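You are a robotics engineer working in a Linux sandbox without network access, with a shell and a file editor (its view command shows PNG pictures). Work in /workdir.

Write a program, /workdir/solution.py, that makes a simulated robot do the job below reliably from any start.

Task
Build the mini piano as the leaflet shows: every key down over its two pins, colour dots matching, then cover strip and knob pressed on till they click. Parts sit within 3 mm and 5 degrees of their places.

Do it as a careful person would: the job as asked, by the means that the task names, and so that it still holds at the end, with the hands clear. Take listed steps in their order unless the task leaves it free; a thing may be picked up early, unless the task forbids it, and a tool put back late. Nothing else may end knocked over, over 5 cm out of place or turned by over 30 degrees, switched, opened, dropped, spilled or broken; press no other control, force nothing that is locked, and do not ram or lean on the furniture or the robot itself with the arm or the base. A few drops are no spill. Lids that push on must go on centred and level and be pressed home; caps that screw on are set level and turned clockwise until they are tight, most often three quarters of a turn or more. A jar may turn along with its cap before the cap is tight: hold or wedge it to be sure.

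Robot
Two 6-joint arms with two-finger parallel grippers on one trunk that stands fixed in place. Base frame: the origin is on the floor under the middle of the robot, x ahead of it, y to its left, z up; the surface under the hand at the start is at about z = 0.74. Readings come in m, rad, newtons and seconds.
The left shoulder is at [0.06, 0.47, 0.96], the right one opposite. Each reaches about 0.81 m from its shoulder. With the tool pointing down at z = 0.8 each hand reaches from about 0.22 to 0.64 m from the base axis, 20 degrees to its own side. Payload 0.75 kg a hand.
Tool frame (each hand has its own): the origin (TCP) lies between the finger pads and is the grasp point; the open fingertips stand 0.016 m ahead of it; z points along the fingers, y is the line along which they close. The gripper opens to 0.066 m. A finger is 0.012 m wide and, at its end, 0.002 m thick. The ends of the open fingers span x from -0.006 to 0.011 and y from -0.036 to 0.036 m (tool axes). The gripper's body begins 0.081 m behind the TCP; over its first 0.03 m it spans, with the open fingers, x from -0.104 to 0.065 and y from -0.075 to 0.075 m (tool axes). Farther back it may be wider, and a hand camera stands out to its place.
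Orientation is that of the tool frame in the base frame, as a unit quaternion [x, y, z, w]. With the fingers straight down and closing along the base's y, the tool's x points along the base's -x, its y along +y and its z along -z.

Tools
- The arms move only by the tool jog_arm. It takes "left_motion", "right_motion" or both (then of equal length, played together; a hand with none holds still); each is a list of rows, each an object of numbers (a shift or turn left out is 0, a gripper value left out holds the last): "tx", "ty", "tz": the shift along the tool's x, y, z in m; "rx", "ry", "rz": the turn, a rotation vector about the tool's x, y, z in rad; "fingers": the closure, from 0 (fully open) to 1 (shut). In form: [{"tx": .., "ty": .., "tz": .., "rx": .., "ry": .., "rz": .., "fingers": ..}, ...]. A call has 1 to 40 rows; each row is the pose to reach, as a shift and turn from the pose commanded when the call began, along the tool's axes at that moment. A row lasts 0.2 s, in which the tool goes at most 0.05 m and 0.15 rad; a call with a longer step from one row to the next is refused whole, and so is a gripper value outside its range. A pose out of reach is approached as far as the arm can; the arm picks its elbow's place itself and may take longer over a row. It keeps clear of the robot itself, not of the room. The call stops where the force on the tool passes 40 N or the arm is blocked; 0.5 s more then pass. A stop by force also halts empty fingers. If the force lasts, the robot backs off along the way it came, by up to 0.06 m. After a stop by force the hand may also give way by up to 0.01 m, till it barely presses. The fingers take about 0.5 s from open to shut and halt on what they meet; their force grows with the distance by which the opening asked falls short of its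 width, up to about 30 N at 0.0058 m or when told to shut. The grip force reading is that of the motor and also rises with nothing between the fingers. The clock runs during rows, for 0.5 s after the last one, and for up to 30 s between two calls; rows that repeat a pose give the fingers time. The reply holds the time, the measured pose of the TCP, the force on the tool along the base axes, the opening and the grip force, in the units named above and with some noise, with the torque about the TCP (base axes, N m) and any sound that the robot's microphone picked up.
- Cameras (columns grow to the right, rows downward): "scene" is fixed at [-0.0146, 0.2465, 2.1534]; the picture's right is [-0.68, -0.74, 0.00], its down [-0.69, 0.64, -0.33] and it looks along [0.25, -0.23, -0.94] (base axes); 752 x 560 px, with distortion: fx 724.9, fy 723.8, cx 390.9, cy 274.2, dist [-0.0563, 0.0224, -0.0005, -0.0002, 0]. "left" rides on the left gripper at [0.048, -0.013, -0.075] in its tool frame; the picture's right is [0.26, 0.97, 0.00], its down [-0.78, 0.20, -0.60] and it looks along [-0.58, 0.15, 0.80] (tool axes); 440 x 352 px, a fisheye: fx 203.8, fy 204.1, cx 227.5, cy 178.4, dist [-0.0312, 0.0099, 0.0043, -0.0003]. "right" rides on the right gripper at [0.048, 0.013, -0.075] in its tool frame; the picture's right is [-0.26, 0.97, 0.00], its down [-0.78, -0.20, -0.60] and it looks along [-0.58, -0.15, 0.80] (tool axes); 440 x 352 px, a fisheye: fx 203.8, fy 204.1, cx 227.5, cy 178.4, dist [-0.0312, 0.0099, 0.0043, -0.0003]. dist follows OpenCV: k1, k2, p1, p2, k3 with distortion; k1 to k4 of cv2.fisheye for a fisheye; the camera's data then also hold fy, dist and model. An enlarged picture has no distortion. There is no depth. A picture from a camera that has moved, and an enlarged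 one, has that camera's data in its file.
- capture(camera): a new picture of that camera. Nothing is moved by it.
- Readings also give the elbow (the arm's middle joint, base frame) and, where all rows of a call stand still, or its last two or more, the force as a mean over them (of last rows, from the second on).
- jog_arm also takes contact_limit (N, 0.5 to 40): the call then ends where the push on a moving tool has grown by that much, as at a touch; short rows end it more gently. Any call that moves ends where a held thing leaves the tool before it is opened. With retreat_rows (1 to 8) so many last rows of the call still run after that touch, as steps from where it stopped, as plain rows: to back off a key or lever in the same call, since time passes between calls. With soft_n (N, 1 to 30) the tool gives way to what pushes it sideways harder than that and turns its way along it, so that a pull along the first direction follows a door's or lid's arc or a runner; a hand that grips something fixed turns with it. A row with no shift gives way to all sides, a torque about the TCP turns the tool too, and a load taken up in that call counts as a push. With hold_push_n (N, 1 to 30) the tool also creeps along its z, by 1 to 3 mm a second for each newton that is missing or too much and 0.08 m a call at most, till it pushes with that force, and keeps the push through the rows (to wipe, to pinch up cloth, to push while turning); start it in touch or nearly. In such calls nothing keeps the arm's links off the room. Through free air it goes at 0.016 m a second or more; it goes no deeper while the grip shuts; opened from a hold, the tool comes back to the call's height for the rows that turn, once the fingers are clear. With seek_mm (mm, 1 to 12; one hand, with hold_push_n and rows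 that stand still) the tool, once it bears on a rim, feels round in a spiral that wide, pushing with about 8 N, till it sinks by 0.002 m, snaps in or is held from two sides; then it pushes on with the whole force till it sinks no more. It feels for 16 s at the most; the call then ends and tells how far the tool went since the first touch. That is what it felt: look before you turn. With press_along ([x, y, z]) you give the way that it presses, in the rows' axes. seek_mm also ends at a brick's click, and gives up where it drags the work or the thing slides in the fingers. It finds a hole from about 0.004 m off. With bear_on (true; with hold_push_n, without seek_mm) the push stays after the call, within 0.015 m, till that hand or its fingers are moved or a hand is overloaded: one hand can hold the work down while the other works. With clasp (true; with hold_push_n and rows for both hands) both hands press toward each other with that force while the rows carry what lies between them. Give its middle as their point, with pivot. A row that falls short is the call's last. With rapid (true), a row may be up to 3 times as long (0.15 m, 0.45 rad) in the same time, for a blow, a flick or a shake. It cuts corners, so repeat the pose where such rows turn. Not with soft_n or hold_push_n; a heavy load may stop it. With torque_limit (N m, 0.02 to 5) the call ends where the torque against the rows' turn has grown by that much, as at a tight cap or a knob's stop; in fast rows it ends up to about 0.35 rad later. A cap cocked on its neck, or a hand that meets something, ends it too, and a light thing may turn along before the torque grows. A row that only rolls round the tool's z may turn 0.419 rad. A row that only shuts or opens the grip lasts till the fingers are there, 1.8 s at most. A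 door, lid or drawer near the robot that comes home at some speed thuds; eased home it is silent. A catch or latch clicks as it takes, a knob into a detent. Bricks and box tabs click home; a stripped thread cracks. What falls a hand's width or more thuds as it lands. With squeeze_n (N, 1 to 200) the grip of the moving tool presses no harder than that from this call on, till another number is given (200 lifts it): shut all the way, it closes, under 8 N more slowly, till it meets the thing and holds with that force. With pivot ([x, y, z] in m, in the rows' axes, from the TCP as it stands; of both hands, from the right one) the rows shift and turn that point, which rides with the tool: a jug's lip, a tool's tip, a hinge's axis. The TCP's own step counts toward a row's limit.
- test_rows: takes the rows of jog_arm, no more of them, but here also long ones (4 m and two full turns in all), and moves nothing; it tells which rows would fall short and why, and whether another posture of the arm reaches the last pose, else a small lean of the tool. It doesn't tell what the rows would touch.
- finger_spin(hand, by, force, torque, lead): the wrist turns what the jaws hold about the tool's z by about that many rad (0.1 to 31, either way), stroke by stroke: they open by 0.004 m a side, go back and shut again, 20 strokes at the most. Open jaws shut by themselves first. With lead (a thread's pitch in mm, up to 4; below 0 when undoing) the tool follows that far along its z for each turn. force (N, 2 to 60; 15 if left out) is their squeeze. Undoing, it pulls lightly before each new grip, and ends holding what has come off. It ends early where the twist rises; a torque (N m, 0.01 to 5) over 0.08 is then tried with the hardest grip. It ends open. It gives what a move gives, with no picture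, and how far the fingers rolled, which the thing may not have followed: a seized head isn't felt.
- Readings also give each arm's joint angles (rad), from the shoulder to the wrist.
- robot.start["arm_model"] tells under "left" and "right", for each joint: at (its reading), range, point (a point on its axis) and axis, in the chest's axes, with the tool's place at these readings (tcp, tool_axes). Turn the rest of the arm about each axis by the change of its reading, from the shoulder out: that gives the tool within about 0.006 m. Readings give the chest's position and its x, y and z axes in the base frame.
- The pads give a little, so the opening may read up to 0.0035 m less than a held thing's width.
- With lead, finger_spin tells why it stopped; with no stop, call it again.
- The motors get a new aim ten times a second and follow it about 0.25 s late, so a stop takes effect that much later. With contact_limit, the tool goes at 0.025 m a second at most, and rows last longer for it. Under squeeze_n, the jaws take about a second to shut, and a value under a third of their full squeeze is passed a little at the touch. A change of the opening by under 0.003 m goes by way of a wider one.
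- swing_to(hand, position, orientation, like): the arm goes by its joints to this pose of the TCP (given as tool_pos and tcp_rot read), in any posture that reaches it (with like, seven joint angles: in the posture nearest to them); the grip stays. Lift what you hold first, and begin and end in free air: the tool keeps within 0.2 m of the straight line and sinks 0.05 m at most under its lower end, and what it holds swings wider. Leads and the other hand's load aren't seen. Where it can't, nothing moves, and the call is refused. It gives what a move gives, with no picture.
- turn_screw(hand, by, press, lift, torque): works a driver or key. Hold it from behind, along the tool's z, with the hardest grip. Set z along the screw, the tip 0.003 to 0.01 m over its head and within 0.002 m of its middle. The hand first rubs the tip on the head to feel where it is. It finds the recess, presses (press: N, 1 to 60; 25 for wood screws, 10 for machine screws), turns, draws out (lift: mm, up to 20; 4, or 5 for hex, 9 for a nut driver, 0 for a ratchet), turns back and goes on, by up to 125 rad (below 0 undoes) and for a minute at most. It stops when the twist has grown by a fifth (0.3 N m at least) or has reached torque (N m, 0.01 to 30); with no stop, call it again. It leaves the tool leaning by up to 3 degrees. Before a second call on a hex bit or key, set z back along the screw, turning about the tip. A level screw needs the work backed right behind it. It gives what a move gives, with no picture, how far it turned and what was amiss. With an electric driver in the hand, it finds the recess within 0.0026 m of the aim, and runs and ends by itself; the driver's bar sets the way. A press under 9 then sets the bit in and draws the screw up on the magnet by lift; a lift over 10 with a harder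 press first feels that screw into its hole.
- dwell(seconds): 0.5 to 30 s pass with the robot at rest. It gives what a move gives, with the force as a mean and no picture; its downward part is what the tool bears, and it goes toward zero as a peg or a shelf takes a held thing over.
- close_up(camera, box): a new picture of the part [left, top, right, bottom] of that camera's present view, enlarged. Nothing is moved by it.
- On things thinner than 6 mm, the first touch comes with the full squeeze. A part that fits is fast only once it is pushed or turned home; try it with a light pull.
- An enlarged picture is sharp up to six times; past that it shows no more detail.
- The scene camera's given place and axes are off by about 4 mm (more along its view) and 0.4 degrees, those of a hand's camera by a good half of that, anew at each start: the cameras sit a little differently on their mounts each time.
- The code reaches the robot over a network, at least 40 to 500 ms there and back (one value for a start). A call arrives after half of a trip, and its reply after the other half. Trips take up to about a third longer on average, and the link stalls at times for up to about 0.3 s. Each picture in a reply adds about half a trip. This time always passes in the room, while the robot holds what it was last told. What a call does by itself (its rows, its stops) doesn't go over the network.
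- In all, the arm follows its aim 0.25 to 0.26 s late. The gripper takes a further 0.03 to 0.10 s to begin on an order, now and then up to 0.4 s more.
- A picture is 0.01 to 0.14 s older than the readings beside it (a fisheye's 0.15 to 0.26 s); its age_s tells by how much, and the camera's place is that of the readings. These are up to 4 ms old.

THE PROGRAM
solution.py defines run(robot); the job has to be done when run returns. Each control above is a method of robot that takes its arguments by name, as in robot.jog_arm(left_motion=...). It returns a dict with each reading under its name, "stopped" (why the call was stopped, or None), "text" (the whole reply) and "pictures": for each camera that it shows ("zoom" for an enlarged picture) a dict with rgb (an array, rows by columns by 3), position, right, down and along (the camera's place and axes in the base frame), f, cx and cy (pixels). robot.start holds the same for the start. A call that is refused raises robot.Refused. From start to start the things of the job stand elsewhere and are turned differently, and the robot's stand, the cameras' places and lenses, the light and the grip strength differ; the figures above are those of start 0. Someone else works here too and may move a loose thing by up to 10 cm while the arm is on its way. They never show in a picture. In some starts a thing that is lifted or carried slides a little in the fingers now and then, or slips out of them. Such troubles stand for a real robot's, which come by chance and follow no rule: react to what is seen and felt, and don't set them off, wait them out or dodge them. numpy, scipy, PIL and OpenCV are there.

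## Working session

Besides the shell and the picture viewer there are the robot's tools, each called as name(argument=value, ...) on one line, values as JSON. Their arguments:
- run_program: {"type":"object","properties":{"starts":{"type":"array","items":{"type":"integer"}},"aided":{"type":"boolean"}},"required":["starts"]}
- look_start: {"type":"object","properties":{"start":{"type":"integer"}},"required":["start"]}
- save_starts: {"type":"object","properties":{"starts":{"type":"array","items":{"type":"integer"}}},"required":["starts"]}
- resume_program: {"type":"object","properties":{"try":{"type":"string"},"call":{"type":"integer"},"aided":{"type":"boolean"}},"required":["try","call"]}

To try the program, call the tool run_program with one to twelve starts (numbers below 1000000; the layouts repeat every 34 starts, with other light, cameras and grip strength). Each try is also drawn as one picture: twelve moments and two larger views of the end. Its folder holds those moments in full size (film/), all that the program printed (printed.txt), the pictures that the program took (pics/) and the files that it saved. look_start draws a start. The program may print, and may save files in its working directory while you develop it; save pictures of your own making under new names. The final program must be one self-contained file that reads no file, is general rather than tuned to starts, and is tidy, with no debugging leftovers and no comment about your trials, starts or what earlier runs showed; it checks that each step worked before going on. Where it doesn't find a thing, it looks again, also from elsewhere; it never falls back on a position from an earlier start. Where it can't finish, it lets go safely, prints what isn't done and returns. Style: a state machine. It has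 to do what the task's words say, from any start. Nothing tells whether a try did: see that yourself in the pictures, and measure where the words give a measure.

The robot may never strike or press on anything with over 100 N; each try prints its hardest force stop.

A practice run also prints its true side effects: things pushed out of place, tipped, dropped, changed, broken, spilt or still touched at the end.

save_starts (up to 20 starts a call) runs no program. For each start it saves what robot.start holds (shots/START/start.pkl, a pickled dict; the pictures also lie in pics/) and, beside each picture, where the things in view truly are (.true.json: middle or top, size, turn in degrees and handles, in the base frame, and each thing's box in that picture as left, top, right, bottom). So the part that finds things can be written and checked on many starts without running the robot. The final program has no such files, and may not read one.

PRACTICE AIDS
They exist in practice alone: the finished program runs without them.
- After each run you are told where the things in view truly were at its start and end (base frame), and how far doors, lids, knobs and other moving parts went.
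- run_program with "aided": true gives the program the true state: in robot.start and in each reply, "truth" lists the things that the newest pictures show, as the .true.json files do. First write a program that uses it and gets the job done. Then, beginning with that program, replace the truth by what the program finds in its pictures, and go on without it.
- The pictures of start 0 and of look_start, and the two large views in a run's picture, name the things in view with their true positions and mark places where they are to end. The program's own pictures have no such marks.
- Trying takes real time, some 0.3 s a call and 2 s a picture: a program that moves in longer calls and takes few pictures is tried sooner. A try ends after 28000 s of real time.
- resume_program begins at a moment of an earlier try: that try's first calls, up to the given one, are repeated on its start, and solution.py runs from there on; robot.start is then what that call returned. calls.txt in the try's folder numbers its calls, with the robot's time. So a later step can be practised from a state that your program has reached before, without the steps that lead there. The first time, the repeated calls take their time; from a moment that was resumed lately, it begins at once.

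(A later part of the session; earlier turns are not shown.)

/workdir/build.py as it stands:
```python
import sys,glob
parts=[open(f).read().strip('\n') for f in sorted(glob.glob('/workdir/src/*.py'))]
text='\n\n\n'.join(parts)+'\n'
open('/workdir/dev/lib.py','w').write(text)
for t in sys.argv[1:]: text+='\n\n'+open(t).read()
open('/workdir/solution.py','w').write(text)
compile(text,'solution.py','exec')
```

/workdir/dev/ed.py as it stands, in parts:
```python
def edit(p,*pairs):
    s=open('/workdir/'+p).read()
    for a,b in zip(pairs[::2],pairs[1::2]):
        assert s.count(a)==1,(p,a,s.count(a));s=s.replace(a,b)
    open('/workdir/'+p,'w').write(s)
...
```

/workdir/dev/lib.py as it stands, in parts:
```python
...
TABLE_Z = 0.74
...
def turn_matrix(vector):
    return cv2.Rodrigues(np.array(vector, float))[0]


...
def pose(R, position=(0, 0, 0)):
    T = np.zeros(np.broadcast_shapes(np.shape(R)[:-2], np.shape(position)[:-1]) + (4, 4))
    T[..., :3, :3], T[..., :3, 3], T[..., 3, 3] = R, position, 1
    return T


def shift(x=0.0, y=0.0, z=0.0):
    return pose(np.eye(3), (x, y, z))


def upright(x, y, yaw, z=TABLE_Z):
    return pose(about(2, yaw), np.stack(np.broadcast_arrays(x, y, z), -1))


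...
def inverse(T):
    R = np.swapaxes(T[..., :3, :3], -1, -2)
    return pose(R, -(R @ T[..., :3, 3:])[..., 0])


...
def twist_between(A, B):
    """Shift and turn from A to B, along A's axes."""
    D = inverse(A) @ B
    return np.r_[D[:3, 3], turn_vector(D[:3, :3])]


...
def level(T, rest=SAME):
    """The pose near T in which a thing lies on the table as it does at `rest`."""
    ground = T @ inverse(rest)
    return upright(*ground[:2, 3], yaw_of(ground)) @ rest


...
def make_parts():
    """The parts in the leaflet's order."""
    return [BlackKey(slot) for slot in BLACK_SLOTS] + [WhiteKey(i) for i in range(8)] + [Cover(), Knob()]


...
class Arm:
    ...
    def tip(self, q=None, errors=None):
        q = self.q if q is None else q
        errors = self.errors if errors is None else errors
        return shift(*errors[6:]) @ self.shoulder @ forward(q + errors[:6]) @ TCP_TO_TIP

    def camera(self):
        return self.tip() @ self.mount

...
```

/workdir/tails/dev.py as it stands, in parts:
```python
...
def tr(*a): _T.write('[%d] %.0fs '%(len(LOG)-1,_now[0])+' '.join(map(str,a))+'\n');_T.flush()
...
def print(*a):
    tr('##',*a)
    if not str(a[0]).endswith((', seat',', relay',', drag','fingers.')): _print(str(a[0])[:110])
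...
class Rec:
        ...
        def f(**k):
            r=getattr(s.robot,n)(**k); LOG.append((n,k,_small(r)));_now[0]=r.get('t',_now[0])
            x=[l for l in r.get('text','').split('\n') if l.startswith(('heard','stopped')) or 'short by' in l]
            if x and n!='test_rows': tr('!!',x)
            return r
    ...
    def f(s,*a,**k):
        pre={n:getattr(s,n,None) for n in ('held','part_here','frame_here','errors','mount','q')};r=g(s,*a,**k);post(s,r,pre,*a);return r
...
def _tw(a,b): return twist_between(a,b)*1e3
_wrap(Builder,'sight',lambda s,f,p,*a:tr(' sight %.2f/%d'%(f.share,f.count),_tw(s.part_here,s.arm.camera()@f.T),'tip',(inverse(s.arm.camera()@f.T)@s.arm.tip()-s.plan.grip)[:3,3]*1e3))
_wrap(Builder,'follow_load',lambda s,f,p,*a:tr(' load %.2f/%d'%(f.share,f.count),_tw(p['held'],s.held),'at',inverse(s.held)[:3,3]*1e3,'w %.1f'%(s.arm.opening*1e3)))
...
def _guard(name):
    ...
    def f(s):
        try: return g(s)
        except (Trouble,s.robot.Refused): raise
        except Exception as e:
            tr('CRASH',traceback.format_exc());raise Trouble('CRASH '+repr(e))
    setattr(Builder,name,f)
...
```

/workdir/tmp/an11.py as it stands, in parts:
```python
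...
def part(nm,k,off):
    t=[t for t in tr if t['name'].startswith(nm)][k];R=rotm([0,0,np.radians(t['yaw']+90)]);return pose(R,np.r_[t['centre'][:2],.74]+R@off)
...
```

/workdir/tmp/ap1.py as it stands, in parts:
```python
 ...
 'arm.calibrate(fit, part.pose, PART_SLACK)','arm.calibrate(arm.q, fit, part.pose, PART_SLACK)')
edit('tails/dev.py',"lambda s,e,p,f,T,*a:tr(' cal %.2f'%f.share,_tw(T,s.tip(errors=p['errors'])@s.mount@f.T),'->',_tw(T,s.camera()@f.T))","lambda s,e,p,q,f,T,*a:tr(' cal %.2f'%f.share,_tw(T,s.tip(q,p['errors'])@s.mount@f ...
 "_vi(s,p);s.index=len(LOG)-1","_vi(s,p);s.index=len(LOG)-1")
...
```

run_program(starts=[124,126,130,102,114,105,119,135])

```text
start 124: the program ran to its end; ended at 564 s after 241 calls; force stops 0; side effects: none; picture: runs/025_start124/film.png
truly, at the start (base frame, m): red-dot piano key middle [0.273, 0.262, 0.748], turned 67.0 degrees; orange-dot piano key middle [0.447, -0.305, 0.748], turned -104.0 degrees; yellow-dot piano key middle [0.52, 0.291, 0.748], turned 8.0 degrees; green-dot piano key middle [0.239, 0.154, 0.748], turned -102.0 degrees; teal-dot piano key middle [0.287, -0.376, 0.748], turned -92.0 degrees; blue-dot piano key middle [0.266, 0.076, 0.748], turned -91.0 degrees; purple-dot piano key middle [0.406, 0.171, 0.748], turned -96.0 degrees; pink-dot piano key middle [0.246, -0.29, 0.748], turned -59.0 degrees; black piano key middle [0.508, 0.013, 0.753], turned -126.0 degrees; black piano key middle [0.444, 0.113, 0.753], turned -87.0 degrees; black piano key middle [0.415, 0.276, 0.753], turned -26.0 degrees; black piano key middle [0.49, -0.393, 0.753], turned -79.0 degrees; black piano key middle [0.48, -0.241, 0.753], turned -84.0 degrees; cover strip middle [0.217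, -0.082, 0.749], turned -82.0 degrees; volume knob middle [0.535, -0.138, 0.749], turned 171.0 degrees; piano frame middle [0.363, -0.082, 0.768], turned -90.0 degrees
truly, at the end (base frame, m): red-dot piano key middle [0.273, 0.262, 0.748], turned 67.0 degrees; orange-dot piano key middle [0.447, -0.305, 0.748], turned -104.0 degrees; yellow-dot piano key middle [0.52, 0.291, 0.748], turned 8.0 degrees; green-dot piano key middle [0.239, 0.154, 0.748], turned -102.0 degrees; teal-dot piano key middle [0.287, -0.376, 0.748], turned -92.0 degrees; blue-dot piano key middle [0.266, 0.076, 0.748], turned -91.0 degrees; purple-dot piano key middle [0.406, 0.171, 0.748], turned -96.0 degrees; pink-dot piano key middle [0.246, -0.29, 0.748], turned -59.0 degrees; black piano key middle [0.508, 0.013, 0.753], turned -126.0 degrees; black piano key middle [0.444, 0.113, 0.753], turned -87.0 degrees; black piano key middle [0.415, 0.276, 0.753], turned -26.0 degrees; black piano key middle [0.49, -0.393, 0.753], turned -79.0 degrees; black piano key middle [0.48, -0.241, 0.753], turned -84.0 degrees; cover strip middle [0.217, -0.082, 0.749], turned -82.0 degrees; volume knob middle [0.535, -0.138, 0.749], turned 171.0 degrees; brown mailer right inner wall middle [0.315, 0.463, 0.741], turned to 0.0 degrees (shut 90.0, open 0.0)
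truly, parts that move: brown mailer right inner wall turns from 90 (shut) to 0 (open) degrees: 0 at the start, 0 to 0 on the way, 0 at the end
Trouble in inspect: CRASH AttributeError("'NoneType' object has no attribute 'grip'")
Trouble in inspect: CRASH AttributeError("'NoneType' object has no attribute 'grip'")
Trouble in inspect: CRASH AttributeError("'NoneType' object has no attribute 'grip'")
Trouble in inspect: CRASH AttributeError("'NoneType' object has no attribute 'grip'")
Trouble in inspect: CRASH AttributeError("'NoneType' object has no attribute 'grip'")
Trouble in inspect: CRASH AttributeError("'NoneType' object has no attribute 'grip'")
Trouble in inspect: CRASH AttributeError("'NoneType' object has no attribute 'grip'")
Trouble in inspect: CRASH AttributeError("'NoneType' object has no attribute 'grip'")
Trouble in inspect: CRASH AttributeError("'NoneType' object has no attribute 'grip'")
Trouble in inspect: CRASH AttributeError("'NoneType' object has no attribute 'grip'")
Trouble in inspect: CRASH AttributeError("'NoneType' object has no attribute 'grip'")
Trouble in inspect: CRASH AttributeError("'NoneType' object has no attribute 'grip'")
Not fitted: black key, black key, black key, black key, black key, red key, orange key, yellow key, green key,
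t 564 cpu 77 calls 241 mem 304

start 126: the program ran to its end; ended at 420 s after 205 calls; force stops 0; side effects: none; picture: runs/025_start126/film.png
truly, at the start (base frame, m): red-dot piano key middle [0.294, 0.101, 0.748], turned -93.0 degrees; orange-dot piano key middle [0.444, -0.344, 0.748], turned -109.0 degrees; yellow-dot piano key middle [0.446, 0.206, 0.748], turned -87.0 degrees; green-dot piano key middle [0.26, 0.252, 0.748], turned -93.0 degrees; teal-dot piano key middle [0.222, -0.5, 0.748], turned 32.0 degrees; blue-dot piano key middle [0.344, 0.031, 0.748], turned -88.0 degrees; purple-dot piano key middle [0.498, 0.077, 0.748], turned -115.0 degrees; pink-dot piano key middle [0.253, -0.343, 0.748], turned -82.0 degrees; black piano key middle [0.319, 0.168, 0.753], turned -52.0 degrees; black piano key middle [0.474, 0.272, 0.753], turned 54.0 degrees; black piano key middle [0.479, 0.149, 0.753], turned -86.0 degrees; black piano key middle [0.328, -0.546, 0.753], turned -131.0 degrees; black piano key middle [0.509, -0.148, 0.753], turned -75.0 degrees; cover strip middle [0.201, -0.147, 0.749], turned -89.0 degrees; volume knob middle [0.444, -0.439, 0.749], turned 165.0 degrees; plectrum tin middle [0.46, 0.385, 0.748], turned -102.0 degrees
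truly, at the end (base frame, m): red-dot piano key middle [0.294, 0.101, 0.748], turned -93.0 degrees; orange-dot piano key middle [0.444, -0.344, 0.748], turned -109.0 degrees; yellow-dot piano key middle [0.446, 0.206, 0.748], turned -87.0 degrees; green-dot piano key middle [0.26, 0.252, 0.748], turned -93.0 degrees; teal-dot piano key middle [0.222, -0.5, 0.748], turned 32.0 degrees; blue-dot piano key middle [0.344, 0.031, 0.748], turned -88.0 degrees; purple-dot piano key middle [0.498, 0.077, 0.748], turned -115.0 degrees; pink-dot piano key middle [0.253, -0.343, 0.748], turned -82.0 degrees; black piano key middle [0.319, 0.168, 0.753], turned -52.0 degrees; black piano key middle [0.474, 0.272, 0.753], turned 54.0 degrees; black piano key middle [0.479, 0.149, 0.753], turned -86.0 degrees; black piano key middle [0.328, -0.546, 0.753], turned -131.0 degrees; black piano key middle [0.509, -0.148, 0.753], turned -75.0 degrees; cover strip middle [0.201, -0.147, 0.749], turned -89.0 degrees; volume knob middle [0.444, -0.439, 0.749], turned 165.0 degrees; brown mailer right outer wall middle [0.315, 0.494, 0.741], turned to -0.0 degrees (shut 90.0, open 0.0)
truly, parts that move: brown mailer right outer wall turns from 90 (shut) to 0 (open) degrees: -0 at the start, -0 to -0 on the way, -0 at the end
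Trouble in inspect: CRASH AttributeError("'NoneType' object has no attribute 'grip'")
Trouble in inspect: CRASH AttributeError("'NoneType' object has no attribute 'grip'")
Trouble in inspect: CRASH AttributeError("'NoneType' object has no attribute 'grip'")
Trouble in inspect: CRASH AttributeError("'NoneType' object has no attribute 'grip'")
Trouble in inspect: CRASH AttributeError("'NoneType' object has no attribute 'grip'")
Trouble in inspect: CRASH AttributeError("'NoneType' object has no attribute 'grip'")
Trouble in inspect: CRASH AttributeError("'NoneType' object has no attribute 'grip'")
Trouble in inspect: CRASH AttributeError("'NoneType' object has no attribute 'grip'")
Trouble in inspect: CRASH AttributeError("'NoneType' object has no attribute 'grip'")
Trouble in inspect: CRASH AttributeError("'NoneType' object has no attribute 'grip'")
Trouble in inspect: CRASH AttributeError("'NoneType' object has no attribute 'grip'")
Trouble in inspect: CRASH AttributeError("'NoneType' object has no attribute 'grip'")
Not fitted: black key, black key, black key, black key, black key, red key, orange key, yellow key, green key,
t 419 cpu 80 calls 205 mem 347

start 130: the program ran to its end; ended at 388 s after 164 calls; force stops 0; side effects: none; picture: runs/025_start130/film.png
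truly, at the start (base frame, m): red-dot piano key middle [0.518, 0.296, 0.748], turned 86.0 degrees; orange-dot piano key middle [0.59, -0.404, 0.748], turned -104.0 degrees; yellow-dot piano key middle [0.564, 0.218, 0.748], turned -65.0 degrees; green-dot piano key middle [0.291, 0.215, 0.748], turned -79.0 degrees; teal-dot piano key middle [0.415, -0.528, 0.748], turned 120.0 degrees; blue-dot piano key middle [0.294, 0.05, 0.748], turned 99.0 degrees; purple-dot piano key middle [0.521, 0.088, 0.748], turned -87.0 degrees; pink-dot piano key middle [0.422, -0.354, 0.748], turned -140.0 degrees; black piano key middle [0.379, 0.151, 0.753], turned -68.0 degrees; black piano key middle [0.433, 0.03, 0.753], turned -102.0 degrees; black piano key middle [0.546, 0.134, 0.753], turned -87.0 degrees; black piano key middle [0.561, -0.198, 0.753], turned -38.0 degrees; black piano key middle [0.545, -0.309, 0.753], turned -102.0 degrees; cover strip middle [0.27, -0.121, 0.749], turned -80.0 degrees; volume knob middle [0.257, -0.271, 0.749], turned 73.0 degrees; piano frame middle [0.413, -0.132, 0.768], turned -90.0 degrees
truly, at the end (base frame, m): red-dot piano key middle [0.518, 0.296, 0.748], turned 86.0 degrees; orange-dot piano key middle [0.59, -0.404, 0.748], turned -104.0 degrees; yellow-dot piano key middle [0.564, 0.218, 0.748], turned -65.0 degrees; green-dot piano key middle [0.291, 0.215, 0.748], turned -79.0 degrees; teal-dot piano key middle [0.415, -0.528, 0.748], turned 120.0 degrees; blue-dot piano key middle [0.294, 0.05, 0.748], turned 99.0 degrees; purple-dot piano key middle [0.521, 0.088, 0.748], turned -87.0 degrees; pink-dot piano key middle [0.422, -0.354, 0.748], turned -140.0 degrees; black piano key middle [0.379, 0.151, 0.753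], turned -68.0 degrees; black piano key middle [0.433, 0.03, 0.753], turned -102.0 degrees; black piano key middle [0.546, 0.134, 0.753], turned -87.0 degrees; black piano key middle [0.561, -0.198, 0.753], turned -38.0 degrees; black piano key middle [0.545, -0.309, 0.753], turned -102.0 degrees; cover strip middle [0.27, -0.121, 0.749], turned -80.0 degrees; volume knob middle [0.257, -0.271, 0.749], turned 73.0 degrees; brown mailer right front ear middle [0.272, 0.51, 0.741], turned to -0.0 degrees (shut 90.0, open 0.0)
truly, parts that move: brown mailer right front ear turns from 90 (shut) to 0 (open) degrees: -0 at the start, -0 to -0 on the way, -0 at the end; brown mailer right wall top turns from 90 (shut) to 0 (open) degrees: 0 at the start, 0 to 0 on the way, 0 at the end; brown mailer right outer wall turns from 90 (shut) to 0 (open) degrees: -0 at the start, -0 to -0 on the way, -0 at the end
Trouble in inspect: CRASH AttributeError("'NoneType' object has no attribute 'grip'")
Trouble in inspect: CRASH AttributeError("'NoneType' object has no attribute 'grip'")
Trouble in inspect: CRASH AttributeError("'NoneType' object has no attribute 'grip'")
Trouble in inspect: CRASH AttributeError("'NoneType' object has no attribute 'grip'")
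Trouble in inspect: CRASH AttributeError("'NoneType' object has no attribute 'grip'")
Trouble in inspect: CRASH AttributeError("'NoneType' object has no attribute 'grip'")
Trouble in inspect: CRASH AttributeError("'NoneType' object has no attribute 'grip'")
Trouble in inspect: CRASH AttributeError("'NoneType' object has no attribute 'grip'")
Trouble in inspect: CRASH AttributeError("'NoneType' object has no attribute 'grip'")
Trouble in inspect: CRASH AttributeError("'NoneType' object has no attribute 'grip'")
Trouble in inspect: CRASH AttributeError("'NoneType' object has no attribute 'grip'")
Trouble in inspect: CRASH AttributeError("'NoneType' object has no attribute 'grip'")
Not fitted: black key, black key, black key, black key, black key, red key, orange key, yellow key, green key,
t 388 cpu 69 calls 164 mem 345

start 102: the program ran to its end; ended at 526 s after 237 calls; force stops 0; side effects: none; picture: runs/025_start102/film.png
truly, at the start (base frame, m): red-dot piano key middle [0.237, 0.063, 0.748], turned -82.0 degrees; orange-dot piano key middle [0.415, -0.424, 0.748], turned -96.0 degrees; yellow-dot piano key middle [0.52, 0.209, 0.748], turned 4.0 degrees; green-dot piano key middle [0.333, 0.185, 0.748], turned -98.0 degrees; teal-dot piano key middle [0.353, -0.601, 0.748], turned 135.0 degrees; blue-dot piano key middle [0.295, -0.017, 0.748], turned -82.0 degrees; purple-dot piano key middle [0.489, 0.073, 0.748], turned 79.0 degrees; pink-dot piano key middle [0.266, -0.398, 0.748], turned -55.0 degrees; black piano key middle [0.323, 0.115, 0.753], turned -79.0 degrees; black piano key middle [0.544, -0.117, 0.753], turned 18.0 degrees; black piano key middle [0.481, -0.095, 0.753], turned -164.0 degrees; black piano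 key middle [0.539, -0.487, 0.753], turned -117.0 degrees; black piano key middle [0.474, -0.334, 0.753], turned -86.0 degrees; cover strip middle [0.237, -0.185, 0.749], turned -87.0 degrees; volume knob middle [0.326, -0.511, 0.749], turned 125.0 degrees; piano frame middle [0.363, -0.182, 0.768], turned -90.0 degrees
truly, at the end (base frame, m): red-dot piano key middle [0.237, 0.063, 0.748], turned -82.0 degrees; orange-dot piano key middle [0.415, -0.424, 0.748], turned -96.0 degrees; yellow-dot piano key middle [0.52, 0.209, 0.748], turned 4.0 degrees; green-dot piano key middle [0.333, 0.185, 0.748], turned -98.0 degrees; teal-dot piano key middle [0.353, -0.601, 0.748], turned 135.0 degrees; blue-dot piano key middle [0.295, -0.017, 0.748], turned -82.0 degrees; purple-dot piano key middle [0.489, 0.073, 0.748], turned 79.0 degrees; pink-dot piano key middle [0.266, -0.398, 0.748], turned -55.0 degrees; black piano key middle [0.323, 0.115, 0.753], turned -79.0 degrees; black piano key middle [0.544, -0.117, 0.753], turned 18.0 degrees; black piano key middle [0.481, -0.095, 0.753], turned -164.0 degrees; black piano key middle [0.539, -0.487, 0.753], turned -117.0 degrees; black piano key middle [0.474, -0.334, 0.753], turned -86.0 degrees; cover strip middle [0.237, -0.185, 0.749], turned -87.0 degrees; volume knob middle [0.326, -0.511, 0.749], turned 125.0 degrees; brown mailer right outer wall middle [0.315, 0.444, 0.741], turned to -0.0 degrees (shut 90.0, open 0.0)
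truly, parts that move: brown mailer right outer wall turns from 90 (shut) to 0 (open) degrees: -0 at the start, -0 to -0 on the way, -0 at the end; brown mailer right wall top turns from 90 (shut) to 0 (open) degrees: 0 at the start, 0 to 0 on the way, 0 at the end; brown mailer right inner wall turns from 90 (shut) to 0 (open) degrees: 0 at the start, 0 to 0 on the way, 0 at the end
Trouble in inspect: CRASH AttributeError("'NoneType' object has no attribute 'grip'")
Trouble in inspect: CRASH AttributeError("'NoneType' object has no attribute 'grip'")
Trouble in inspect: CRASH AttributeError("'NoneType' object has no attribute 'grip'")
Trouble in inspect: CRASH AttributeError("'NoneType' object has no attribute 'grip'")
Trouble in inspect: CRASH AttributeError("'NoneType' object has no attribute 'grip'")
Trouble in inspect: CRASH AttributeError("'NoneType' object has no attribute 'grip'")
Trouble in inspect: CRASH AttributeError("'NoneType' object has no attribute 'grip'")
Trouble in inspect: CRASH AttributeError("'NoneType' object has no attribute 'grip'")
Trouble in inspect: CRASH AttributeError("'NoneType' object has no attribute 'grip'")
Trouble in inspect: CRASH AttributeError("'NoneType' object has no attribute 'grip'")
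Trouble in inspect: CRASH AttributeError("'NoneType' object has no attribute 'grip'")
Trouble in inspect: CRASH AttributeError("'NoneType' object has no attribute 'grip'")
Not fitted: black key, black key, black key, black key, black key, red key, orange key, yellow key, green key,
t 526 cpu 165 calls 237 mem 342

start 114: the program ran to its end; ended at 474 s after 161 calls; force stops 0; side effects: none; picture: runs/025_start114/film.png
truly, at the start (base frame, m): red-dot piano key middle [0.369, 0.153, 0.748], turned -92.0 degrees; orange-dot piano key middle [0.528, -0.353, 0.748], turned -80.0 degrees; yellow-dot piano key middle [0.539, 0.252, 0.748], turned -90.0 degrees; green-dot piano key middle [0.376, 0.275, 0.748], turned -79.0 degrees; teal-dot piano key middle [0.297, -0.427, 0.748], turned 169.0 degrees; blue-dot piano key middle [0.339, 0.092, 0.748], turned -99.0 degrees; purple-dot piano key middle [0.597, 0.144, 0.748], turned 15.0 degrees; pink-dot piano key middle [0.604, -0.461, 0.748], turned -44.0 degrees; black piano key middle [0.441, 0.2, 0.753], turned -97.0 degrees; black piano key middle [0.7, 0.322, 0.753], turned -34.0 degrees; black piano key middle [0.638, -0.059, 0.753], turned -177.0 degrees; black piano key middle [0.52, -0.269, 0.753], turned -52.0 degrees; black piano key middle [0.391, -0.424, 0.753], turned -125.0 degrees; cover strip middle [0.314, -0.147, 0.749], turned -95.0 degrees; volume knob middle [0.584, -0.119, 0.749], turned 115.0 degrees; memory stick box middle [0.335, 0.365, 0.748], turned -8.0 degrees
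truly, at the end (base frame, m): red-dot piano key middle [0.369, 0.153, 0.748], turned -92.0 degrees; orange-dot piano key middle [0.528, -0.353, 0.748], turned -80.0 degrees; yellow-dot piano key middle [0.539, 0.252, 0.748], turned -90.0 degrees; green-dot piano key middle [0.376, 0.275, 0.748], turned -79.0 degrees; teal-dot piano key middle [0.297, -0.427, 0.748], turned 169.0 degrees; blue-dot piano key middle [0.339, 0.092, 0.748], turned -99.0 degrees; purple-dot piano key middle [0.597, 0.144, 0.748], turned 15.0 degrees; pink-dot piano key middle [0.604, -0.461, 0.748], turned -44.0 degrees; black piano key middle [0.441, 0.2, 0.753], turned -97.0 degrees; black piano key middle [0.7, 0.322, 0.753], turned -34.0 degrees; black piano key middle [0.638, -0.059, 0.753], turned -177.0 degrees; black piano key middle [0.52, -0.269, 0.753], turned -52.0 degrees; black piano key middle [0.391, -0.424, 0.753], turned -125.0 degrees; cover strip middle [0.314, -0.147, 0.749], turned -95.0 degrees; volume knob middle [0.584, -0.119, 0.749], turned 115.0 degrees; brown mailer right front ear middle [0.322, 0.56, 0.741], turned to -0.0 degrees (shut 90.0, open 0.0)
truly, parts that move: brown mailer right front ear turns from 90 (shut) to 0 (open) degrees: -0 at the start, -0 to -0 on the way, -0 at the end
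Trouble in inspect: CRASH AttributeError("'NoneType' object has no attribute 'grip'")
Trouble in inspect: CRASH AttributeError("'NoneType' object has no attribute 'grip'")
Trouble in inspect: CRASH AttributeError("'NoneType' object has no attribute 'grip'")
Trouble in inspect: CRASH AttributeError("'NoneType' object has no attribute 'grip'")
Trouble in inspect: CRASH AttributeError("'NoneType' object has no attribute 'grip'")
Trouble in inspect: CRASH AttributeError("'NoneType' object has no attribute 'grip'")
Trouble in inspect: CRASH AttributeError("'NoneType' object has no attribute 'grip'")
Trouble in inspect: CRASH AttributeError("'NoneType' object has no attribute 'grip'")
Trouble in inspect: CRASH AttributeError("'NoneType' object has no attribute 'grip'")
Trouble in inspect: CRASH AttributeError("'NoneType' object has no attribute 'grip'")
Trouble in inspect: CRASH AttributeError("'NoneType' object has no attribute 'grip'")
Trouble in inspect: CRASH AttributeError("'NoneType' object has no attribute 'grip'")
Not fitted: black key, black key, black key, black key, black key, red key, orange key, yellow key, green key,
t 473 cpu 63 calls 161 mem 328

start 105: the program ran to its end; ended at 433 s after 159 calls; force stops 0; side effects: none; picture: runs/025_start105/film.png
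truly, at the start (base frame, m): red-dot piano key middle [0.404, 0.162, 0.748], turned -94.0 degrees; orange-dot piano key middle [0.512, -0.361, 0.748], turned 97.0 degrees; yellow-dot piano key middle [0.443, 0.247, 0.748], turned -99.0 degrees; green-dot piano key middle [0.588, 0.286, 0.748], turned -31.0 degrees; teal-dot piano key middle [0.445, -0.479, 0.748], turned 140.0 degrees; blue-dot piano key middle [0.415, 0.096, 0.748], turned -85.0 degrees; purple-dot piano key middle [0.608, 0.185, 0.748], turned -86.0 degrees; pink-dot piano key middle [0.349, -0.365, 0.748], turned -87.0 degrees; black piano key middle [0.288, 0.168, 0.753], turned 164.0 degrees; black piano key middle [0.617, 0.081, 0.753], turned 18.0 degrees; black piano key middle [0.618, -0.019, 0.753], turned -123.0 degrees; black piano key middle [0.33, -0.249, 0.753], turned -29.0 degrees; black piano key middle [0.618, -0.166, 0.753], turned -8.0 degrees; cover strip middle [0.305, -0.06, 0.749], turned -89.0 degrees; volume knob middle [0.564, -0.287, 0.749], turned 142.0 degrees; piano frame middle [0.463, -0.082, 0.768], turned -90.0 degrees
truly, at the end (base frame, m): red-dot piano key middle [0.404, 0.162, 0.748], turned -94.0 degrees; orange-dot piano key middle [0.512, -0.361, 0.748], turned 97.0 degrees; yellow-dot piano key middle [0.443, 0.247, 0.748], turned -99.0 degrees; green-dot piano key middle [0.588, 0.286, 0.748], turned -31.0 degrees; teal-dot piano key middle [0.445, -0.479, 0.748], turned 140.0 degrees; blue-dot piano key middle [0.415, 0.096, 0.748], turned -85.0 degrees; purple-dot piano key middle [0.608, 0.185, 0.748], turned -86.0 degrees; pink-dot piano key middle [0.349, -0.365, 0.748], turned -87.0 degrees; black piano key middle [0.288, 0.168, 0.753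], turned 164.0 degrees; black piano key middle [0.617, 0.081, 0.753], turned 18.0 degrees; black piano key middle [0.618, -0.019, 0.753], turned -123.0 degrees; black piano key middle [0.33, -0.249, 0.753], turned -29.0 degrees; black piano key middle [0.618, -0.166, 0.753], turned -8.0 degrees; cover strip middle [0.305, -0.06, 0.749], turned -89.0 degrees; volume knob middle [0.564, -0.287, 0.749], turned 142.0 degrees; brown mailer right front ear middle [0.322, 0.56, 0.741], turned to -0.0 degrees (shut 90.0, open 0.0)
truly, parts that move: brown mailer right front ear turns from 90 (shut) to 0 (open) degrees: -0 at the start, -0 to -0 on the way, -0 at the end
Trouble in inspect: CRASH AttributeError("'NoneType' object has no attribute 'grip'")
Trouble in inspect: CRASH AttributeError("'NoneType' object has no attribute 'grip'")
Trouble in inspect: CRASH AttributeError("'NoneType' object has no attribute 'grip'")
Trouble in inspect: CRASH AttributeError("'NoneType' object has no attribute 'grip'")
Trouble in inspect: CRASH AttributeError("'NoneType' object has no attribute 'grip'")
Trouble in inspect: CRASH AttributeError("'NoneType' object has no attribute 'grip'")
Trouble in inspect: CRASH AttributeError("'NoneType' object has no attribute 'grip'")
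Trouble in inspect: CRASH AttributeError("'NoneType' object has no attribute 'grip'")
Trouble in inspect: CRASH AttributeError("'NoneType' object has no attribute 'grip'")
Trouble in inspect: CRASH AttributeError("'NoneType' object has no attribute 'grip'")
Trouble in inspect: CRASH AttributeError("'NoneType' object has no attribute 'grip'")
Trouble in inspect: CRASH AttributeError("'NoneType' object has no attribute 'grip'")
Not fitted: black key, black key, black key, black key, black key, red key, orange key, yellow key, green key,
t 433 cpu 62 calls 159 mem 341

start 119: the program ran to its end; ended at 440 s after 160 calls; force stops 0; side effects: none; picture: runs/025_start119/film.png
truly, at the start (base frame, m): red-dot piano key middle [0.342, 0.163, 0.748], turned -83.0 degrees; orange-dot piano key middle [0.609, -0.284, 0.748], turned -82.0 degrees; yellow-dot piano key middle [0.674, 0.232, 0.748], turned 171.0 degrees; green-dot piano key middle [0.345, 0.254, 0.748], turned -103.0 degrees; teal-dot piano key middle [0.369, -0.405, 0.748], turned 81.0 degrees; blue-dot piano key middle [0.437, 0.082, 0.748], turned -95.0 degrees; purple-dot piano key middle [0.517, 0.318, 0.748], turned -25.0 degrees; pink-dot piano key middle [0.356, -0.34, 0.748], turned -90.0 degrees; black piano key middle [0.361, 0.312, 0.753], turned 88.0 degrees; black piano key middle [0.611, 0.078, 0.753], turned -33.0 degrees; black piano key middle [0.533, 0.184, 0.753], turned -32.0 degrees; black piano key middle [0.464, -0.297, 0.753], turned 89.0 degrees; black piano key middle [0.571, -0.353, 0.753], turned 67.0 degrees; cover strip middle [0.317, -0.052, 0.749], turned 91.0 degrees; volume knob middle [0.589, -0.441, 0.749], turned -99.0 degrees; piano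 frame middle [0.463, -0.082, 0.768], turned -90.0 degrees
truly, at the end (base frame, m): red-dot piano key middle [0.342, 0.163, 0.748], turned -83.0 degrees; orange-dot piano key middle [0.609, -0.284, 0.748], turned -82.0 degrees; yellow-dot piano key middle [0.674, 0.232, 0.748], turned 171.0 degrees; green-dot piano key middle [0.345, 0.254, 0.748], turned -103.0 degrees; teal-dot piano key middle [0.369, -0.405, 0.748], turned 81.0 degrees; blue-dot piano key middle [0.437, 0.082, 0.748], turned -95.0 degrees; purple-dot piano key middle [0.517, 0.318, 0.748], turned -25.0 degrees; pink-dot piano key middle [0.356, -0.34, 0.748], turned -90.0 degrees; black piano key middle [0.361, 0.312, 0.753], turned 88.0 degrees; black piano key middle [0.611, 0.078, 0.753], turned -33.0 degrees; black piano key middle [0.533, 0.184, 0.753], turned -32.0 degrees; black piano key middle [0.464, -0.297, 0.753], turned 89.0 degrees; black piano key middle [0.571, -0.353, 0.753], turned 67.0 degrees; cover strip middle [0.317, -0.052, 0.749], turned 91.0 degrees; volume knob middle [0.589, -0.441, 0.749], turned -99.0 degrees; brown mailer right front ear middle [0.322, 0.56, 0.741], turned to -0.0 degrees (shut 90.0, open 0.0)
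truly, parts that move: brown mailer right front ear turns from 90 (shut) to 0 (open) degrees: -0 at the start, -0 to -0 on the way, -0 at the end
Trouble in inspect: CRASH AttributeError("'NoneType' object has no attribute 'grip'")
Trouble in inspect: CRASH AttributeError("'NoneType' object has no attribute 'grip'")
Trouble in inspect: CRASH AttributeError("'NoneType' object has no attribute 'grip'")
Trouble in inspect: CRASH AttributeError("'NoneType' object has no attribute 'grip'")
Trouble in inspect: CRASH AttributeError("'NoneType' object has no attribute 'grip'")
Trouble in inspect: CRASH AttributeError("'NoneType' object has no attribute 'grip'")
Trouble in inspect: CRASH AttributeError("'NoneType' object has no attribute 'grip'")
Trouble in inspect: CRASH AttributeError("'NoneType' object has no attribute 'grip'")
Trouble in inspect: CRASH AttributeError("'NoneType' object has no attribute 'grip'")
Trouble in inspect: CRASH AttributeError("'NoneType' object has no attribute 'grip'")
Trouble in inspect: CRASH AttributeError("'NoneType' object has no attribute 'grip'")
Trouble in inspect: CRASH AttributeError("'NoneType' object has no attribute 'grip'")
Not fitted: black key, black key, black key, black key, black key, red key, orange key, yellow key, green key,
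t 440 cpu 63 calls 160 mem 318

start 135: the program ran to its end; ended at 607 s after 233 calls; force stops 0; side effects: none; picture: runs/025_start135/film.png
truly, at the start (base frame, m): red-dot piano key middle [0.346, 0.066, 0.748], turned -75.0 degrees; orange-dot piano key middle [0.619, -0.428, 0.748], turned -97.0 degrees; yellow-dot piano key middle [0.518, 0.203, 0.748], turned 12.0 degrees; green-dot piano key middle [0.45, 0.197, 0.748], turned 0.0 degrees; teal-dot piano key middle [0.354, -0.498, 0.748], turned -125.0 degrees; blue-dot piano key middle [0.345, -0.012, 0.748], turned -92.0 degrees; purple-dot piano key middle [0.607, 0.053, 0.748], turned -99.0 degrees; pink-dot piano key middle [0.322, -0.266, 0.748], turned -10.0 degrees; black piano key middle [0.307, -0.097, 0.753], turned 168.0 degrees; black piano key middle [0.571, -0.017, 0.753], turned -98.0 degrees; black piano key middle [0.632, 0.141, 0.753], turned -122.0 degrees; black piano key middle [0.469, -0.353, 0.753], turned -100.0 degrees; black piano key middle [0.484, -0.415, 0.753], turned 96.0 degrees; cover strip middle [0.599, -0.188, 0.749], turned 98.0 degrees; volume knob middle [0.562, -0.358, 0.749], turned -142.0 degrees; memory stick box middle [0.335, 0.265, 0.748], turned -8.0 degrees
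truly, at the end (base frame, m): red-dot piano key middle [0.346, 0.066, 0.748], turned -75.0 degrees; orange-dot piano key middle [0.619, -0.428, 0.748], turned -97.0 degrees; yellow-dot piano key middle [0.518, 0.203, 0.748], turned 12.0 degrees; green-dot piano key middle [0.45, 0.197, 0.748], turned 0.0 degrees; teal-dot piano key middle [0.354, -0.498, 0.748], turned -125.0 degrees; blue-dot piano key middle [0.345, -0.012, 0.748], turned -92.0 degrees; purple-dot piano key middle [0.607, 0.053, 0.748], turned -99.0 degrees; pink-dot piano key middle [0.322, -0.266, 0.748], turned -10.0 degrees; black piano key middle [0.307, -0.097, 0.753], turned 168.0 degrees; black piano key middle [0.571, -0.017, 0.753], turned -98.0 degrees; black piano key middle [0.632, 0.141, 0.753], turned -122.0 degrees; black piano key middle [0.469, -0.353, 0.753], turned -100.0 degrees; black piano key middle [0.484, -0.415, 0.753], turned 96.0 degrees; cover strip middle [0.599, -0.188, 0.749], turned 98.0 degrees; volume knob middle [0.562, -0.358, 0.749], turned -142.0 degrees; brown mailer right front ear middle [0.322, 0.46, 0.741], turned to -0.0 degrees (shut 90.0, open 0.0)
truly, parts that move: brown mailer right front ear turns from 90 (shut) to 0 (open) degrees: -0 at the start, -0 to -0 on the way, -0 at the end
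Trouble in inspect: CRASH AttributeError("'NoneType' object has no attribute 'grip'")
Trouble in inspect: CRASH AttributeError("'NoneType' object has no attribute 'grip'")
Trouble in inspect: CRASH AttributeError("'NoneType' object has no attribute 'grip'")
Trouble in inspect: CRASH AttributeError("'NoneType' object has no attribute 'grip'")
Trouble in inspect: CRASH AttributeError("'NoneType' object has no attribute 'grip'")
Trouble in inspect: CRASH AttributeError("'NoneType' object has no attribute 'grip'")
Trouble in inspect: CRASH AttributeError("'NoneType' object has no attribute 'grip'")
Trouble in inspect: CRASH AttributeError("'NoneType' object has no attribute 'grip'")
Trouble in inspect: CRASH AttributeError("'NoneType' object has no attribute 'grip'")
Trouble in inspect: CRASH AttributeError("'NoneType' object has no attribute 'grip'")
Trouble in inspect: CRASH AttributeError("'NoneType' object has no attribute 'grip'")
Trouble in inspect: CRASH AttributeError("'NoneType' object has no attribute 'grip'")
Not fitted: black key, black key, black key, black key, black key, red key, orange key, yellow key, green key,
t 607 cpu 244 calls 233 mem 343
```

```bash
cd /workdir; grep -v meas runs/025_start105/trace.txt | head -40 | cut -c1-200; grep -v meas tmp/smoke/trace.txt | head -5; grep -n "fallen" solution.py
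```

```text
[20] 9s  unfound []
[20] 9s -> choose
[29] 53s  tips True [ 1.1  3.   0.3 -0.8  0.   2.3]
[29] 53s  cal 0.95 [ -4.6  -5.5   1.1   0.9 -21.4 -23.4] -> [-0.   0.  -0.  -0.2 -0.6  0. ]
[29] 53s  cal 0.93 [-3.6  1.9 -2.2  3.4  8.1 -0.2] -> [-1.7  0.8 -0.7  2.3  3.2  1.1]
[29] 53s  cal 0.98 [-1.   1.3 -1.6 13.3 -0.8 -8.2] -> [ 0.1  0.7 -0.2  6.7 -2.7 -4.3]
[29] 53s  cal 0.87 [-0.6 -3.3  2.3 -9.2 -1.9 -5.3] -> [-0.4 -2.2  1.2 -5.4 -1.1 -2.6]
[29] 53s -> choose
[29] 53s ## black key: left arm, seat
[29] 53s -> approach cost 2.4 grip [-45.    0.   11.2] z [ 4.1 -0.  -9.1] x 1.0 src [282.7 133.9] goal [525.3 -22. ]
[31] 61s  sight 0.85/144 [-1.4  1.9 -0.8  0.5 -0.   9.8] tip [ 3.1  1.8 64.1]
[31] 61s -> choose
[42] 99s  tips True [ 2.1 -0.1  1.3 -0.6 -0.2  1.1]
[42] 99s  cal 0.91 [ -6.8   8.5   1.3  45.1 -16.2 -48.1] -> [-0.2 -0.1 -0.   1.  -2.  -0.3]
[42] 99s  cal 0.91 [ -0.2  -3.4   0.3 -10.8  -7.   -0.5] -> [ 0.1 -0.7  0.5 -5.2 -2.3  2.7]
[42] 99s  cal 0.92 [ -0.4  -5.2  -1.3 -19.   10.9 -20.2] -> [-1.2 -0.8 -0.2 -4.9  3.5 -8.1]
[42] 99s  cal 0.95 [-0.2 -2.7  0.9 -8.3 -3.8 -3.3] -> [-0.  -1.6  0.6 -5.5 -2.1 -1.3]
[42] 99s -> choose
[42] 99s ## black key: right arm, seat
[42] 99s -> approach cost 0.8 grip [-45.    0.   11.2] z [ 4.1 -0.  -9.1] x 1.0 src [ 628.4 -128.6] goal [ 526.  -118.4]
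[44] 102s  sight 0.79/168 [-0.1 -0.9 -0.4 -0.3 -0.   4.2] tip [ 0.   3.3 62.4]
[44] 102s -> choose
[44] 102s ## black key: right arm, seat
[44] 102s -> approach cost 0.3 grip [-45.    0.    9.6] z [-1.2 -0.  -9.9] x 1.0 src [ 353.5 -216.9] goal [ 526.2 -145.2]
[49] 113s  sight 0.80/187 [ 0.4 -2.4 -0.3 -0.3  0.  -0.3] tip [ 3.7  0.4 63.7]
[49] 113s -> choose
[49] 113s ## black key: left arm, relay
[49] 113s -> approach cost 11.3 grip [-10.    0.    6.9] z [-5.2  0.  -8.5] x -1.0 src [610.2 115.6] goal [527.  133.1]
[54] 130s  sight 0.64/146 [ 1.8 -1.8 -2.4 -0.1  0.   6.3] tip [-0.6  1.9 63. ]
[54] 130s -> choose
[54] 130s ## black key: right arm, relay
[54] 130s -> approach cost 8.9 grip [-45.    0.   14.9] z [ 2.1  5.1 -8.3] x 1.0 src [651.6 -35.5] goal [ 687.  -298.9]
[60] 151s  sight 0.97/158 [-0.5  0.9 -1.4 -0.5  0.1 -7.5] tip [-0.2 -2.9 52.5]
[60] 151s -> choose
[60] 151s -> survey
[67] 172s  unfound []
[67] 172s -> choose
[67] 172s -> inspect
[69] 184s CRASH Traceback (most recent call last):
  File "solution.py", line 2166, in f
[-1] 0s  unfound ['black key', 'black key', 'black key', 'red key', 'orange key', 'yellow key', 'green key']
[-1] 0s ## black key: right arm, seat
[-1] 0s -> approach cost 0.1 grip [-45.    0.    9.6] z [ 1.2 -0.  -9.9] x 1.0 src [ 417. -302.] goal [ 511.5 -103.4]
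[-1] 0s  sight 0.90/171 [  1.2 -10.9  -0.2   0.1   0.   66.2] tip [176.6 -39.8  46.7]
[-1] 0s   rival 9:0 0.90:0.90 [ 10.8   1.8  -5.3 100.6 277.  -13.8]
1385:def fallen_key(key):
1511:        """Looks for a fallen part on or against the frame, by the edges that nothing else accounts for."""
1538:            self.find_alike([key], top.white_bars(), 0.65, *fallen_key(key))
1546:            lies = fallen_key(keys[0]) if any(key.handlings for key in keys) else [headings(keys[0].rests[:1], 2)]
1638:        self.mapped, self.fallen = False, []
1800:        self.fallen = [part for part in bench.unfound() if part.handlings]
1815:        bench, part = self.bench, self.fallen.pop()
1850:        self.fallen = [part for part in self.fallen if part.pose is not None]
1851:        if self.fallen and bench.frame is not None:
```

```bash
cd /workdir; cat src/10_math.py; diff <(sed -n '/def approach/,/def grasp/p' src_ctx8/80_builder.py) <(sed -n '/def approach/,/def grasp/p' src/80_builder.py)
```

```text
"""Builds the mini piano: black keys, white keys, cover strip, knob.

The scene camera finds the parts. The hand cameras measure them, and the frame,
by fitting outline models. Lengths are in metres and angles in radians.
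"""
from copy import copy
from itertools import islice

import cv2
import numpy as np
from scipy.spatial import ConvexHull
from scipy.spatial.transform import Rotation

MM = 0.001
TABLE_Z = 0.74
UP = np.array([0.0, 0.0, 1.0])
SAME = np.eye(4)


# ---------------------------------------------------------------- poses

def unit(v):
    return v / (np.linalg.norm(v, axis=-1, keepdims=True) + 1e-12)


def wrap(angle):
    return (angle + np.pi) % (2 * np.pi) - np.pi


def grid(*axes):
    return np.stack(np.meshgrid(*axes, indexing='ij'), -1).reshape(-1, len(axes))


def turn_matrix(vector):
    return cv2.Rodrigues(np.array(vector, float))[0]


def turn_vector(matrix):
    skew = (matrix - matrix.T)[[2, 0, 1], [1, 2, 0]] / 2
    if np.trace(matrix) > 2.9999:
        return skew
    return cv2.Rodrigues(np.ascontiguousarray(matrix))[0].ravel()


def about(axis, angle):
    """Rotation matrices about a coordinate axis, for one angle or many."""
    angle = np.asarray(angle, float)
    i, j = (axis + 1) % 3, (axis + 2) % 3
    R = np.zeros(angle.shape + (3, 3))
    R[..., axis, axis] = 1
    R[..., i, i] = R[..., j, j] = np.cos(angle)
    R[..., j, i] = np.sin(angle)
    R[..., i, j] = -R[..., j, i]
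    return R


def pose(R, position=(0, 0, 0)):
    T = np.zeros(np.broadcast_shapes(np.shape(R)[:-2], np.shape(position)[:-1]) + (4, 4))
    T[..., :3, :3], T[..., :3, 3], T[..., 3, 3] = R, position, 1
    return T


def shift(x=0.0, y=0.0, z=0.0):
    return pose(np.eye(3), (x, y, z))


def upright(x, y, yaw, z=TABLE_Z):
    return pose(about(2, yaw), np.stack(np.broadcast_arrays(x, y, z), -1))


def hand_down(position, yaw, lean=0.0):
    """Fingers down with the camera toward `yaw`; `lean` swings the tips that way."""
    return pose(about(2, yaw) @ about(1, -lean) @ about(0, np.pi), position)


def inverse(T):
    R = np.swapaxes(T[..., :3, :3], -1, -2)
    return pose(R, -(R @ T[..., :3, 3:])[..., 0])


def apply(T, points):
    return np.asarray(points, float) @ np.swapaxes(T[..., :3, :3], -1, -2) + (
        T[:3, 3] if T.ndim == 2 else T[..., None, :3, 3])


def nudge(T, twist):
    return T @ pose(turn_matrix(twist[3:]), twist[:3])


def twist_between(A, B):
    """Shift and turn from A to B, along A's axes."""
    D = inverse(A) @ B
    return np.r_[D[:3, 3], turn_vector(D[:3, :3])]


def yaw_of(T):
    return np.arctan2(T[..., 1, 0], T[..., 0, 0])


def level(T, rest=SAME):
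    """The pose near T in which a thing lies on the table as it does at `rest`."""
    ground = T @ inverse(rest)
    return upright(*ground[:2, 3], yaw_of(ground)) @ rest


def swapped(values, axis, direction):
    """Values for three shifts and three turns, with those of an axis given to the one along `direction`."""
    order, other = np.arange(3), np.abs(direction).argmax()
    order[[axis, other]] = other, axis
    return np.asarray(values, float)[np.r_[order, order + 3]]


def likeness(A, B, turn, distance):
    """One for equal poses, and less as they differ by `turn` or `distance`."""
    return np.exp(-(((A - B)[..., :3, :] / (turn, turn, turn, distance)) ** 2).sum((-2, -1)))


class Trouble(Exception):
    """A step did not work out."""
15,17c15,18
<         off = twist_between(part.pose @ shift(*part.middle), arm.camera() @ fit.T @ shift(*part.middle))
<         if np.hypot(*off[:2]) > 0.012 or abs(off[5]) > 0.1:
<             part.pose = level(arm.camera() @ fit.T)
---
>         seen = level(arm.camera() @ fit.T, shift(*-part.pose[:2, 3]) @ part.pose)
>         off = twist_between(part.pose @ shift(*part.middle), seen @ shift(*part.middle))
>         if np.linalg.norm(off[:3]) > 0.012 or np.linalg.norm(off[3:]) > 0.1:
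>             part.pose = seen
```

```bash
cd /workdir; cat > tmp/e.py <<'EOF'
import sys; sys.path.insert(0,'/workdir/dev')
from ed import *
edit('src/80_builder.py','shift(*-part.pose[:2, 3]) @ part.pose)','shift(*-part.pose[:2, 3], -TABLE_Z) @ part.pose)')
edit('tails/dev.py',"'tip',(inverse(s.arm.camera()@f.T)@s.arm.tip()-s.plan.grip)[:3,3]*1e3","'tip',s.plan and (inverse(s.arm.camera()@f.T)@s.arm.tip()-s.plan.grip)[:3,3]*1e3")
edit('tails/dev.py',"tr('CRASH',traceback.format_exc());raise","tr('CRASH',traceback.format_exc());s.troubles+=4;raise")
EOF
python3 tmp/e.py; python3 build.py tails/dev.py tails/inject.py
python3 - <<'EOF'
import sys; sys.path.insert(0,'/workdir/dev')
from dbg import *
for p in make_parts()[4:6]+make_parts()[-2:]:
  for r in p.rests:
    P=upright(.4,.1,.7)@r; F=P@pose(turn_matrix((.01,.01,.02)),(.002,.001,.001))
    seen=level(F,shift(*-P[:2,3],-TABLE_Z)@P); print(p.name,twist_between(P@shift(*p.middle),seen@shift(*p.middle))*1e3)
EOF
diff <(cat src_ctx8/80_builder.py) src/80_builder.py | grep -v '^---' | head -150
```

```text
black key [ 2.   0.3  0.   0.   0.  20. ]
black key [ 2.3  0.   1.3 -0.   9.9  0. ]
black key [ 2.3  0.   0.   0.  -0.  20. ]
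black key [ 2.   0.   1.4 -0.  10.1  0. ]
black key [ 0.  -0.8  1.8 10.1  0.   0. ]
red key [ 2.1 -0.1  0.   0.   0.  20. ]
red key [ 2.3  0.2  1.4 -0.9  8.8  0. ]
red key [ 2.3 -0.3  0.   0.  -0.  20. ]
red key [ 2.   0.   1.6 -0.  10.1 -0. ]
red key [ 0.  -1.5  2.2 10.1  0.   0. ]
cover strip [ 2.  1.  0.  0.  0. 20.]
knob [ 2.  1.  0.  0.  0. 20.]
knob [ 2.3  0.   0.9 -0.   9.9  0. ]
knob [ 2.2  0.8  0.   0.  -0.  20. ]
knob [ 1.9  0.   1.1  0.  10.1 -0. ]
knob [ 0.   0.7  1.1 10.1 -0.   0. ]
11a12
> FALLEN = np.array([0.01, 0.01, 0.006, 0.35, 0.35, 0.08])
24c25,26
<     turn_to = lambda tip: np.cross((0, 1, 0), tip[:3, 1] * np.sign(tip[1, 1]))
>     axis = grip[:3, 1].round()
>     turn_to = lambda tip: np.cross(axis, tip[:3, 1] * np.sign(tip[:3, 1] @ axis))
26c28
<     middle = shift(tip[0, 3], grip[1, 3], tip[2, 3])
>     middle = shift(*np.where(axis, grip[:3, 3], tip[:3, 3]))
39c41
<         self.mapped = False
>         self.mapped, self.fallen = False, []
133,134c135,138
<         ranges = span * np.array([1, 1, 0.4, 0, 0, 0 if isinstance(self.part, Knob) else 7])
<         return search(view, self.part.shape, to_camera @ self.part_here, ranges, AT_REST + ranges / 2, covers)
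>         up = self.part_here[2, :3]
>         ranges = span * swapped((1, 1, 0.4, 0, 0, 7 * (len(self.part.turns_at(self.part_here)) <= 2)), 2, up)
>         spread = swapped(AT_REST, 2, up) + ranges / 2
>         return search(view, self.part.shape, to_camera @ self.part_here, ranges, spread, covers)
149c153,154
<         slid = search(view, shape, guess, SLIDE + play, IN_HAND + (SLIDE + play) / 2.5, covers, tip)
>         slide = swapped(SLIDE, 1, self.gripped[1, :3]) + play
>         slid = search(view, shape, guess, slide, IN_HAND + slide / 2.5, covers, tip)
197a203
>         self.fallen = [part for part in bench.unfound() if part.handlings]
209a216,247
>     def inspect(self):
>         """Takes a close look at a part that was lost: it may lie askew on other things, or have dropped into its seat."""
>         bench, part = self.bench, self.fallen.pop()
>         middle = apply(part.pose, part.middle)
>         arm, T, cost = min(((arm, *viewpoints(bench, arm, middle, 0.17)) for arm in self.arms),
>                            key=lambda item: item[2].min())
>         if np.isinf(cost.min()):
>             return self.choose
>         self.calibrate(arm)
>         self.go(arm, T[cost.argmin()])
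>         self.part, self.part_here, self.frame_here = part, part.settled(part.pose), bench.frame
>         view, covers = arm.look(), arm.finger_solids()
>         if np.linalg.norm(middle - apply(bench.frame, FRAME_MIDDLE)) < 0.16:
>             covers += bench.empty_frame.solids_at(self.follow_frame(view, [], 0.012).T)
>         to_camera = inverse(arm.camera()) @ self.frame_here @ inverse(bench.frame)
>         ray = unit(self.robot.start['pictures']['scene']['position'] - middle)
>         ranges, rise = swapped(FALLEN, 2, part.pose[2, :3]), middle[2] - apply(self.part_here, part.middle)[2]
>         askew = best_of(search(view, part.shape, to_camera @ shift(*ray * (height - rise)) @ part.pose, ranges,
>                                ranges / 1.5, covers) for height in np.arange(0.006, 0.05, 0.012))
>         flat = self.sight(view, 0.016)
>         if askew.share > 0.5 and refutes(view, part.shape, askew, flat, covers):
>             part.pose = inverse(to_camera) @ askew.T
>             off = apply(inverse(bench.frame) @ part.pose - part.seat, part.holes)
>             part.placed = not part.clicks and np.all(np.abs(off) < SEAT_PLAY)
>         elif flat.share > 0.55 or rise < 5 * MM:
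>             part.pose = self.part_here
>         else:
>             part.pose = None
>             bench.false_spots.append(middle)
>             return self.survey
>         return self.choose
> 
214a253,255
>         self.fallen = [part for part in self.fallen if part.pose is not None]
>         if self.fallen and bench.frame is not None:
>             return self.inspect
248,250c289,292
<         off = twist_between(part.pose @ shift(*part.middle), arm.camera() @ fit.T @ shift(*part.middle))
<         if np.hypot(*off[:2]) > 0.012 or abs(off[5]) > 0.1:
<             part.pose = level(arm.camera() @ fit.T)
>         seen = level(arm.camera() @ fit.T, shift(*-part.pose[:2, 3], -TABLE_Z) @ part.pose)
>         off = twist_between(part.pose @ shift(*part.middle), seen @ shift(*part.middle))
>         if np.linalg.norm(off[:3]) > 0.012 or np.linalg.norm(off[3:]) > 0.1:
>             part.pose = seen
259c301,302
<         arm.move(shift(z=part.height - plan.grip[2, 3] + 0.012) @ self.part_here @ plan.grip, opening=plan.opening)
>         T = self.part_here @ plan.grip
>         arm.move(shift(z=part.top_at(self.part_here) - T[2, 3] + 0.012) @ T, opening=plan.opening)
264,265c307,308
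<             off = (inverse(self.part_here) @ arm.tip() - plan.grip)[:3, 3]
<             if np.all(np.abs(off) < (np.array([3, 2.5, 1.3]) + 0.2 * tries) * MM):
>             off = (arm.tip() - self.part_here @ plan.grip)[:3, 3]
>             if np.hypot(*off[:2]) < (2.8 + 0.2 * tries) * MM and abs(off[2]) < (1.3 + 0.2 * tries) * MM:
320c363
<         part.pose = level(arm.tip() @ self.held)
>         part.pose = part.settled(arm.tip() @ self.held)
329c372
<         self.part.pose = level(arm.tip() @ self.held)
>         self.part.pose = self.part.settled(arm.tip() @ self.held)
337c380
<         self.part.pose = level(self.arm.camera() @ fit.T) if fit.share > 0.55 else None
>         self.part.pose = self.part.settled(self.arm.camera() @ fit.T) if fit.share > 0.55 else None
```

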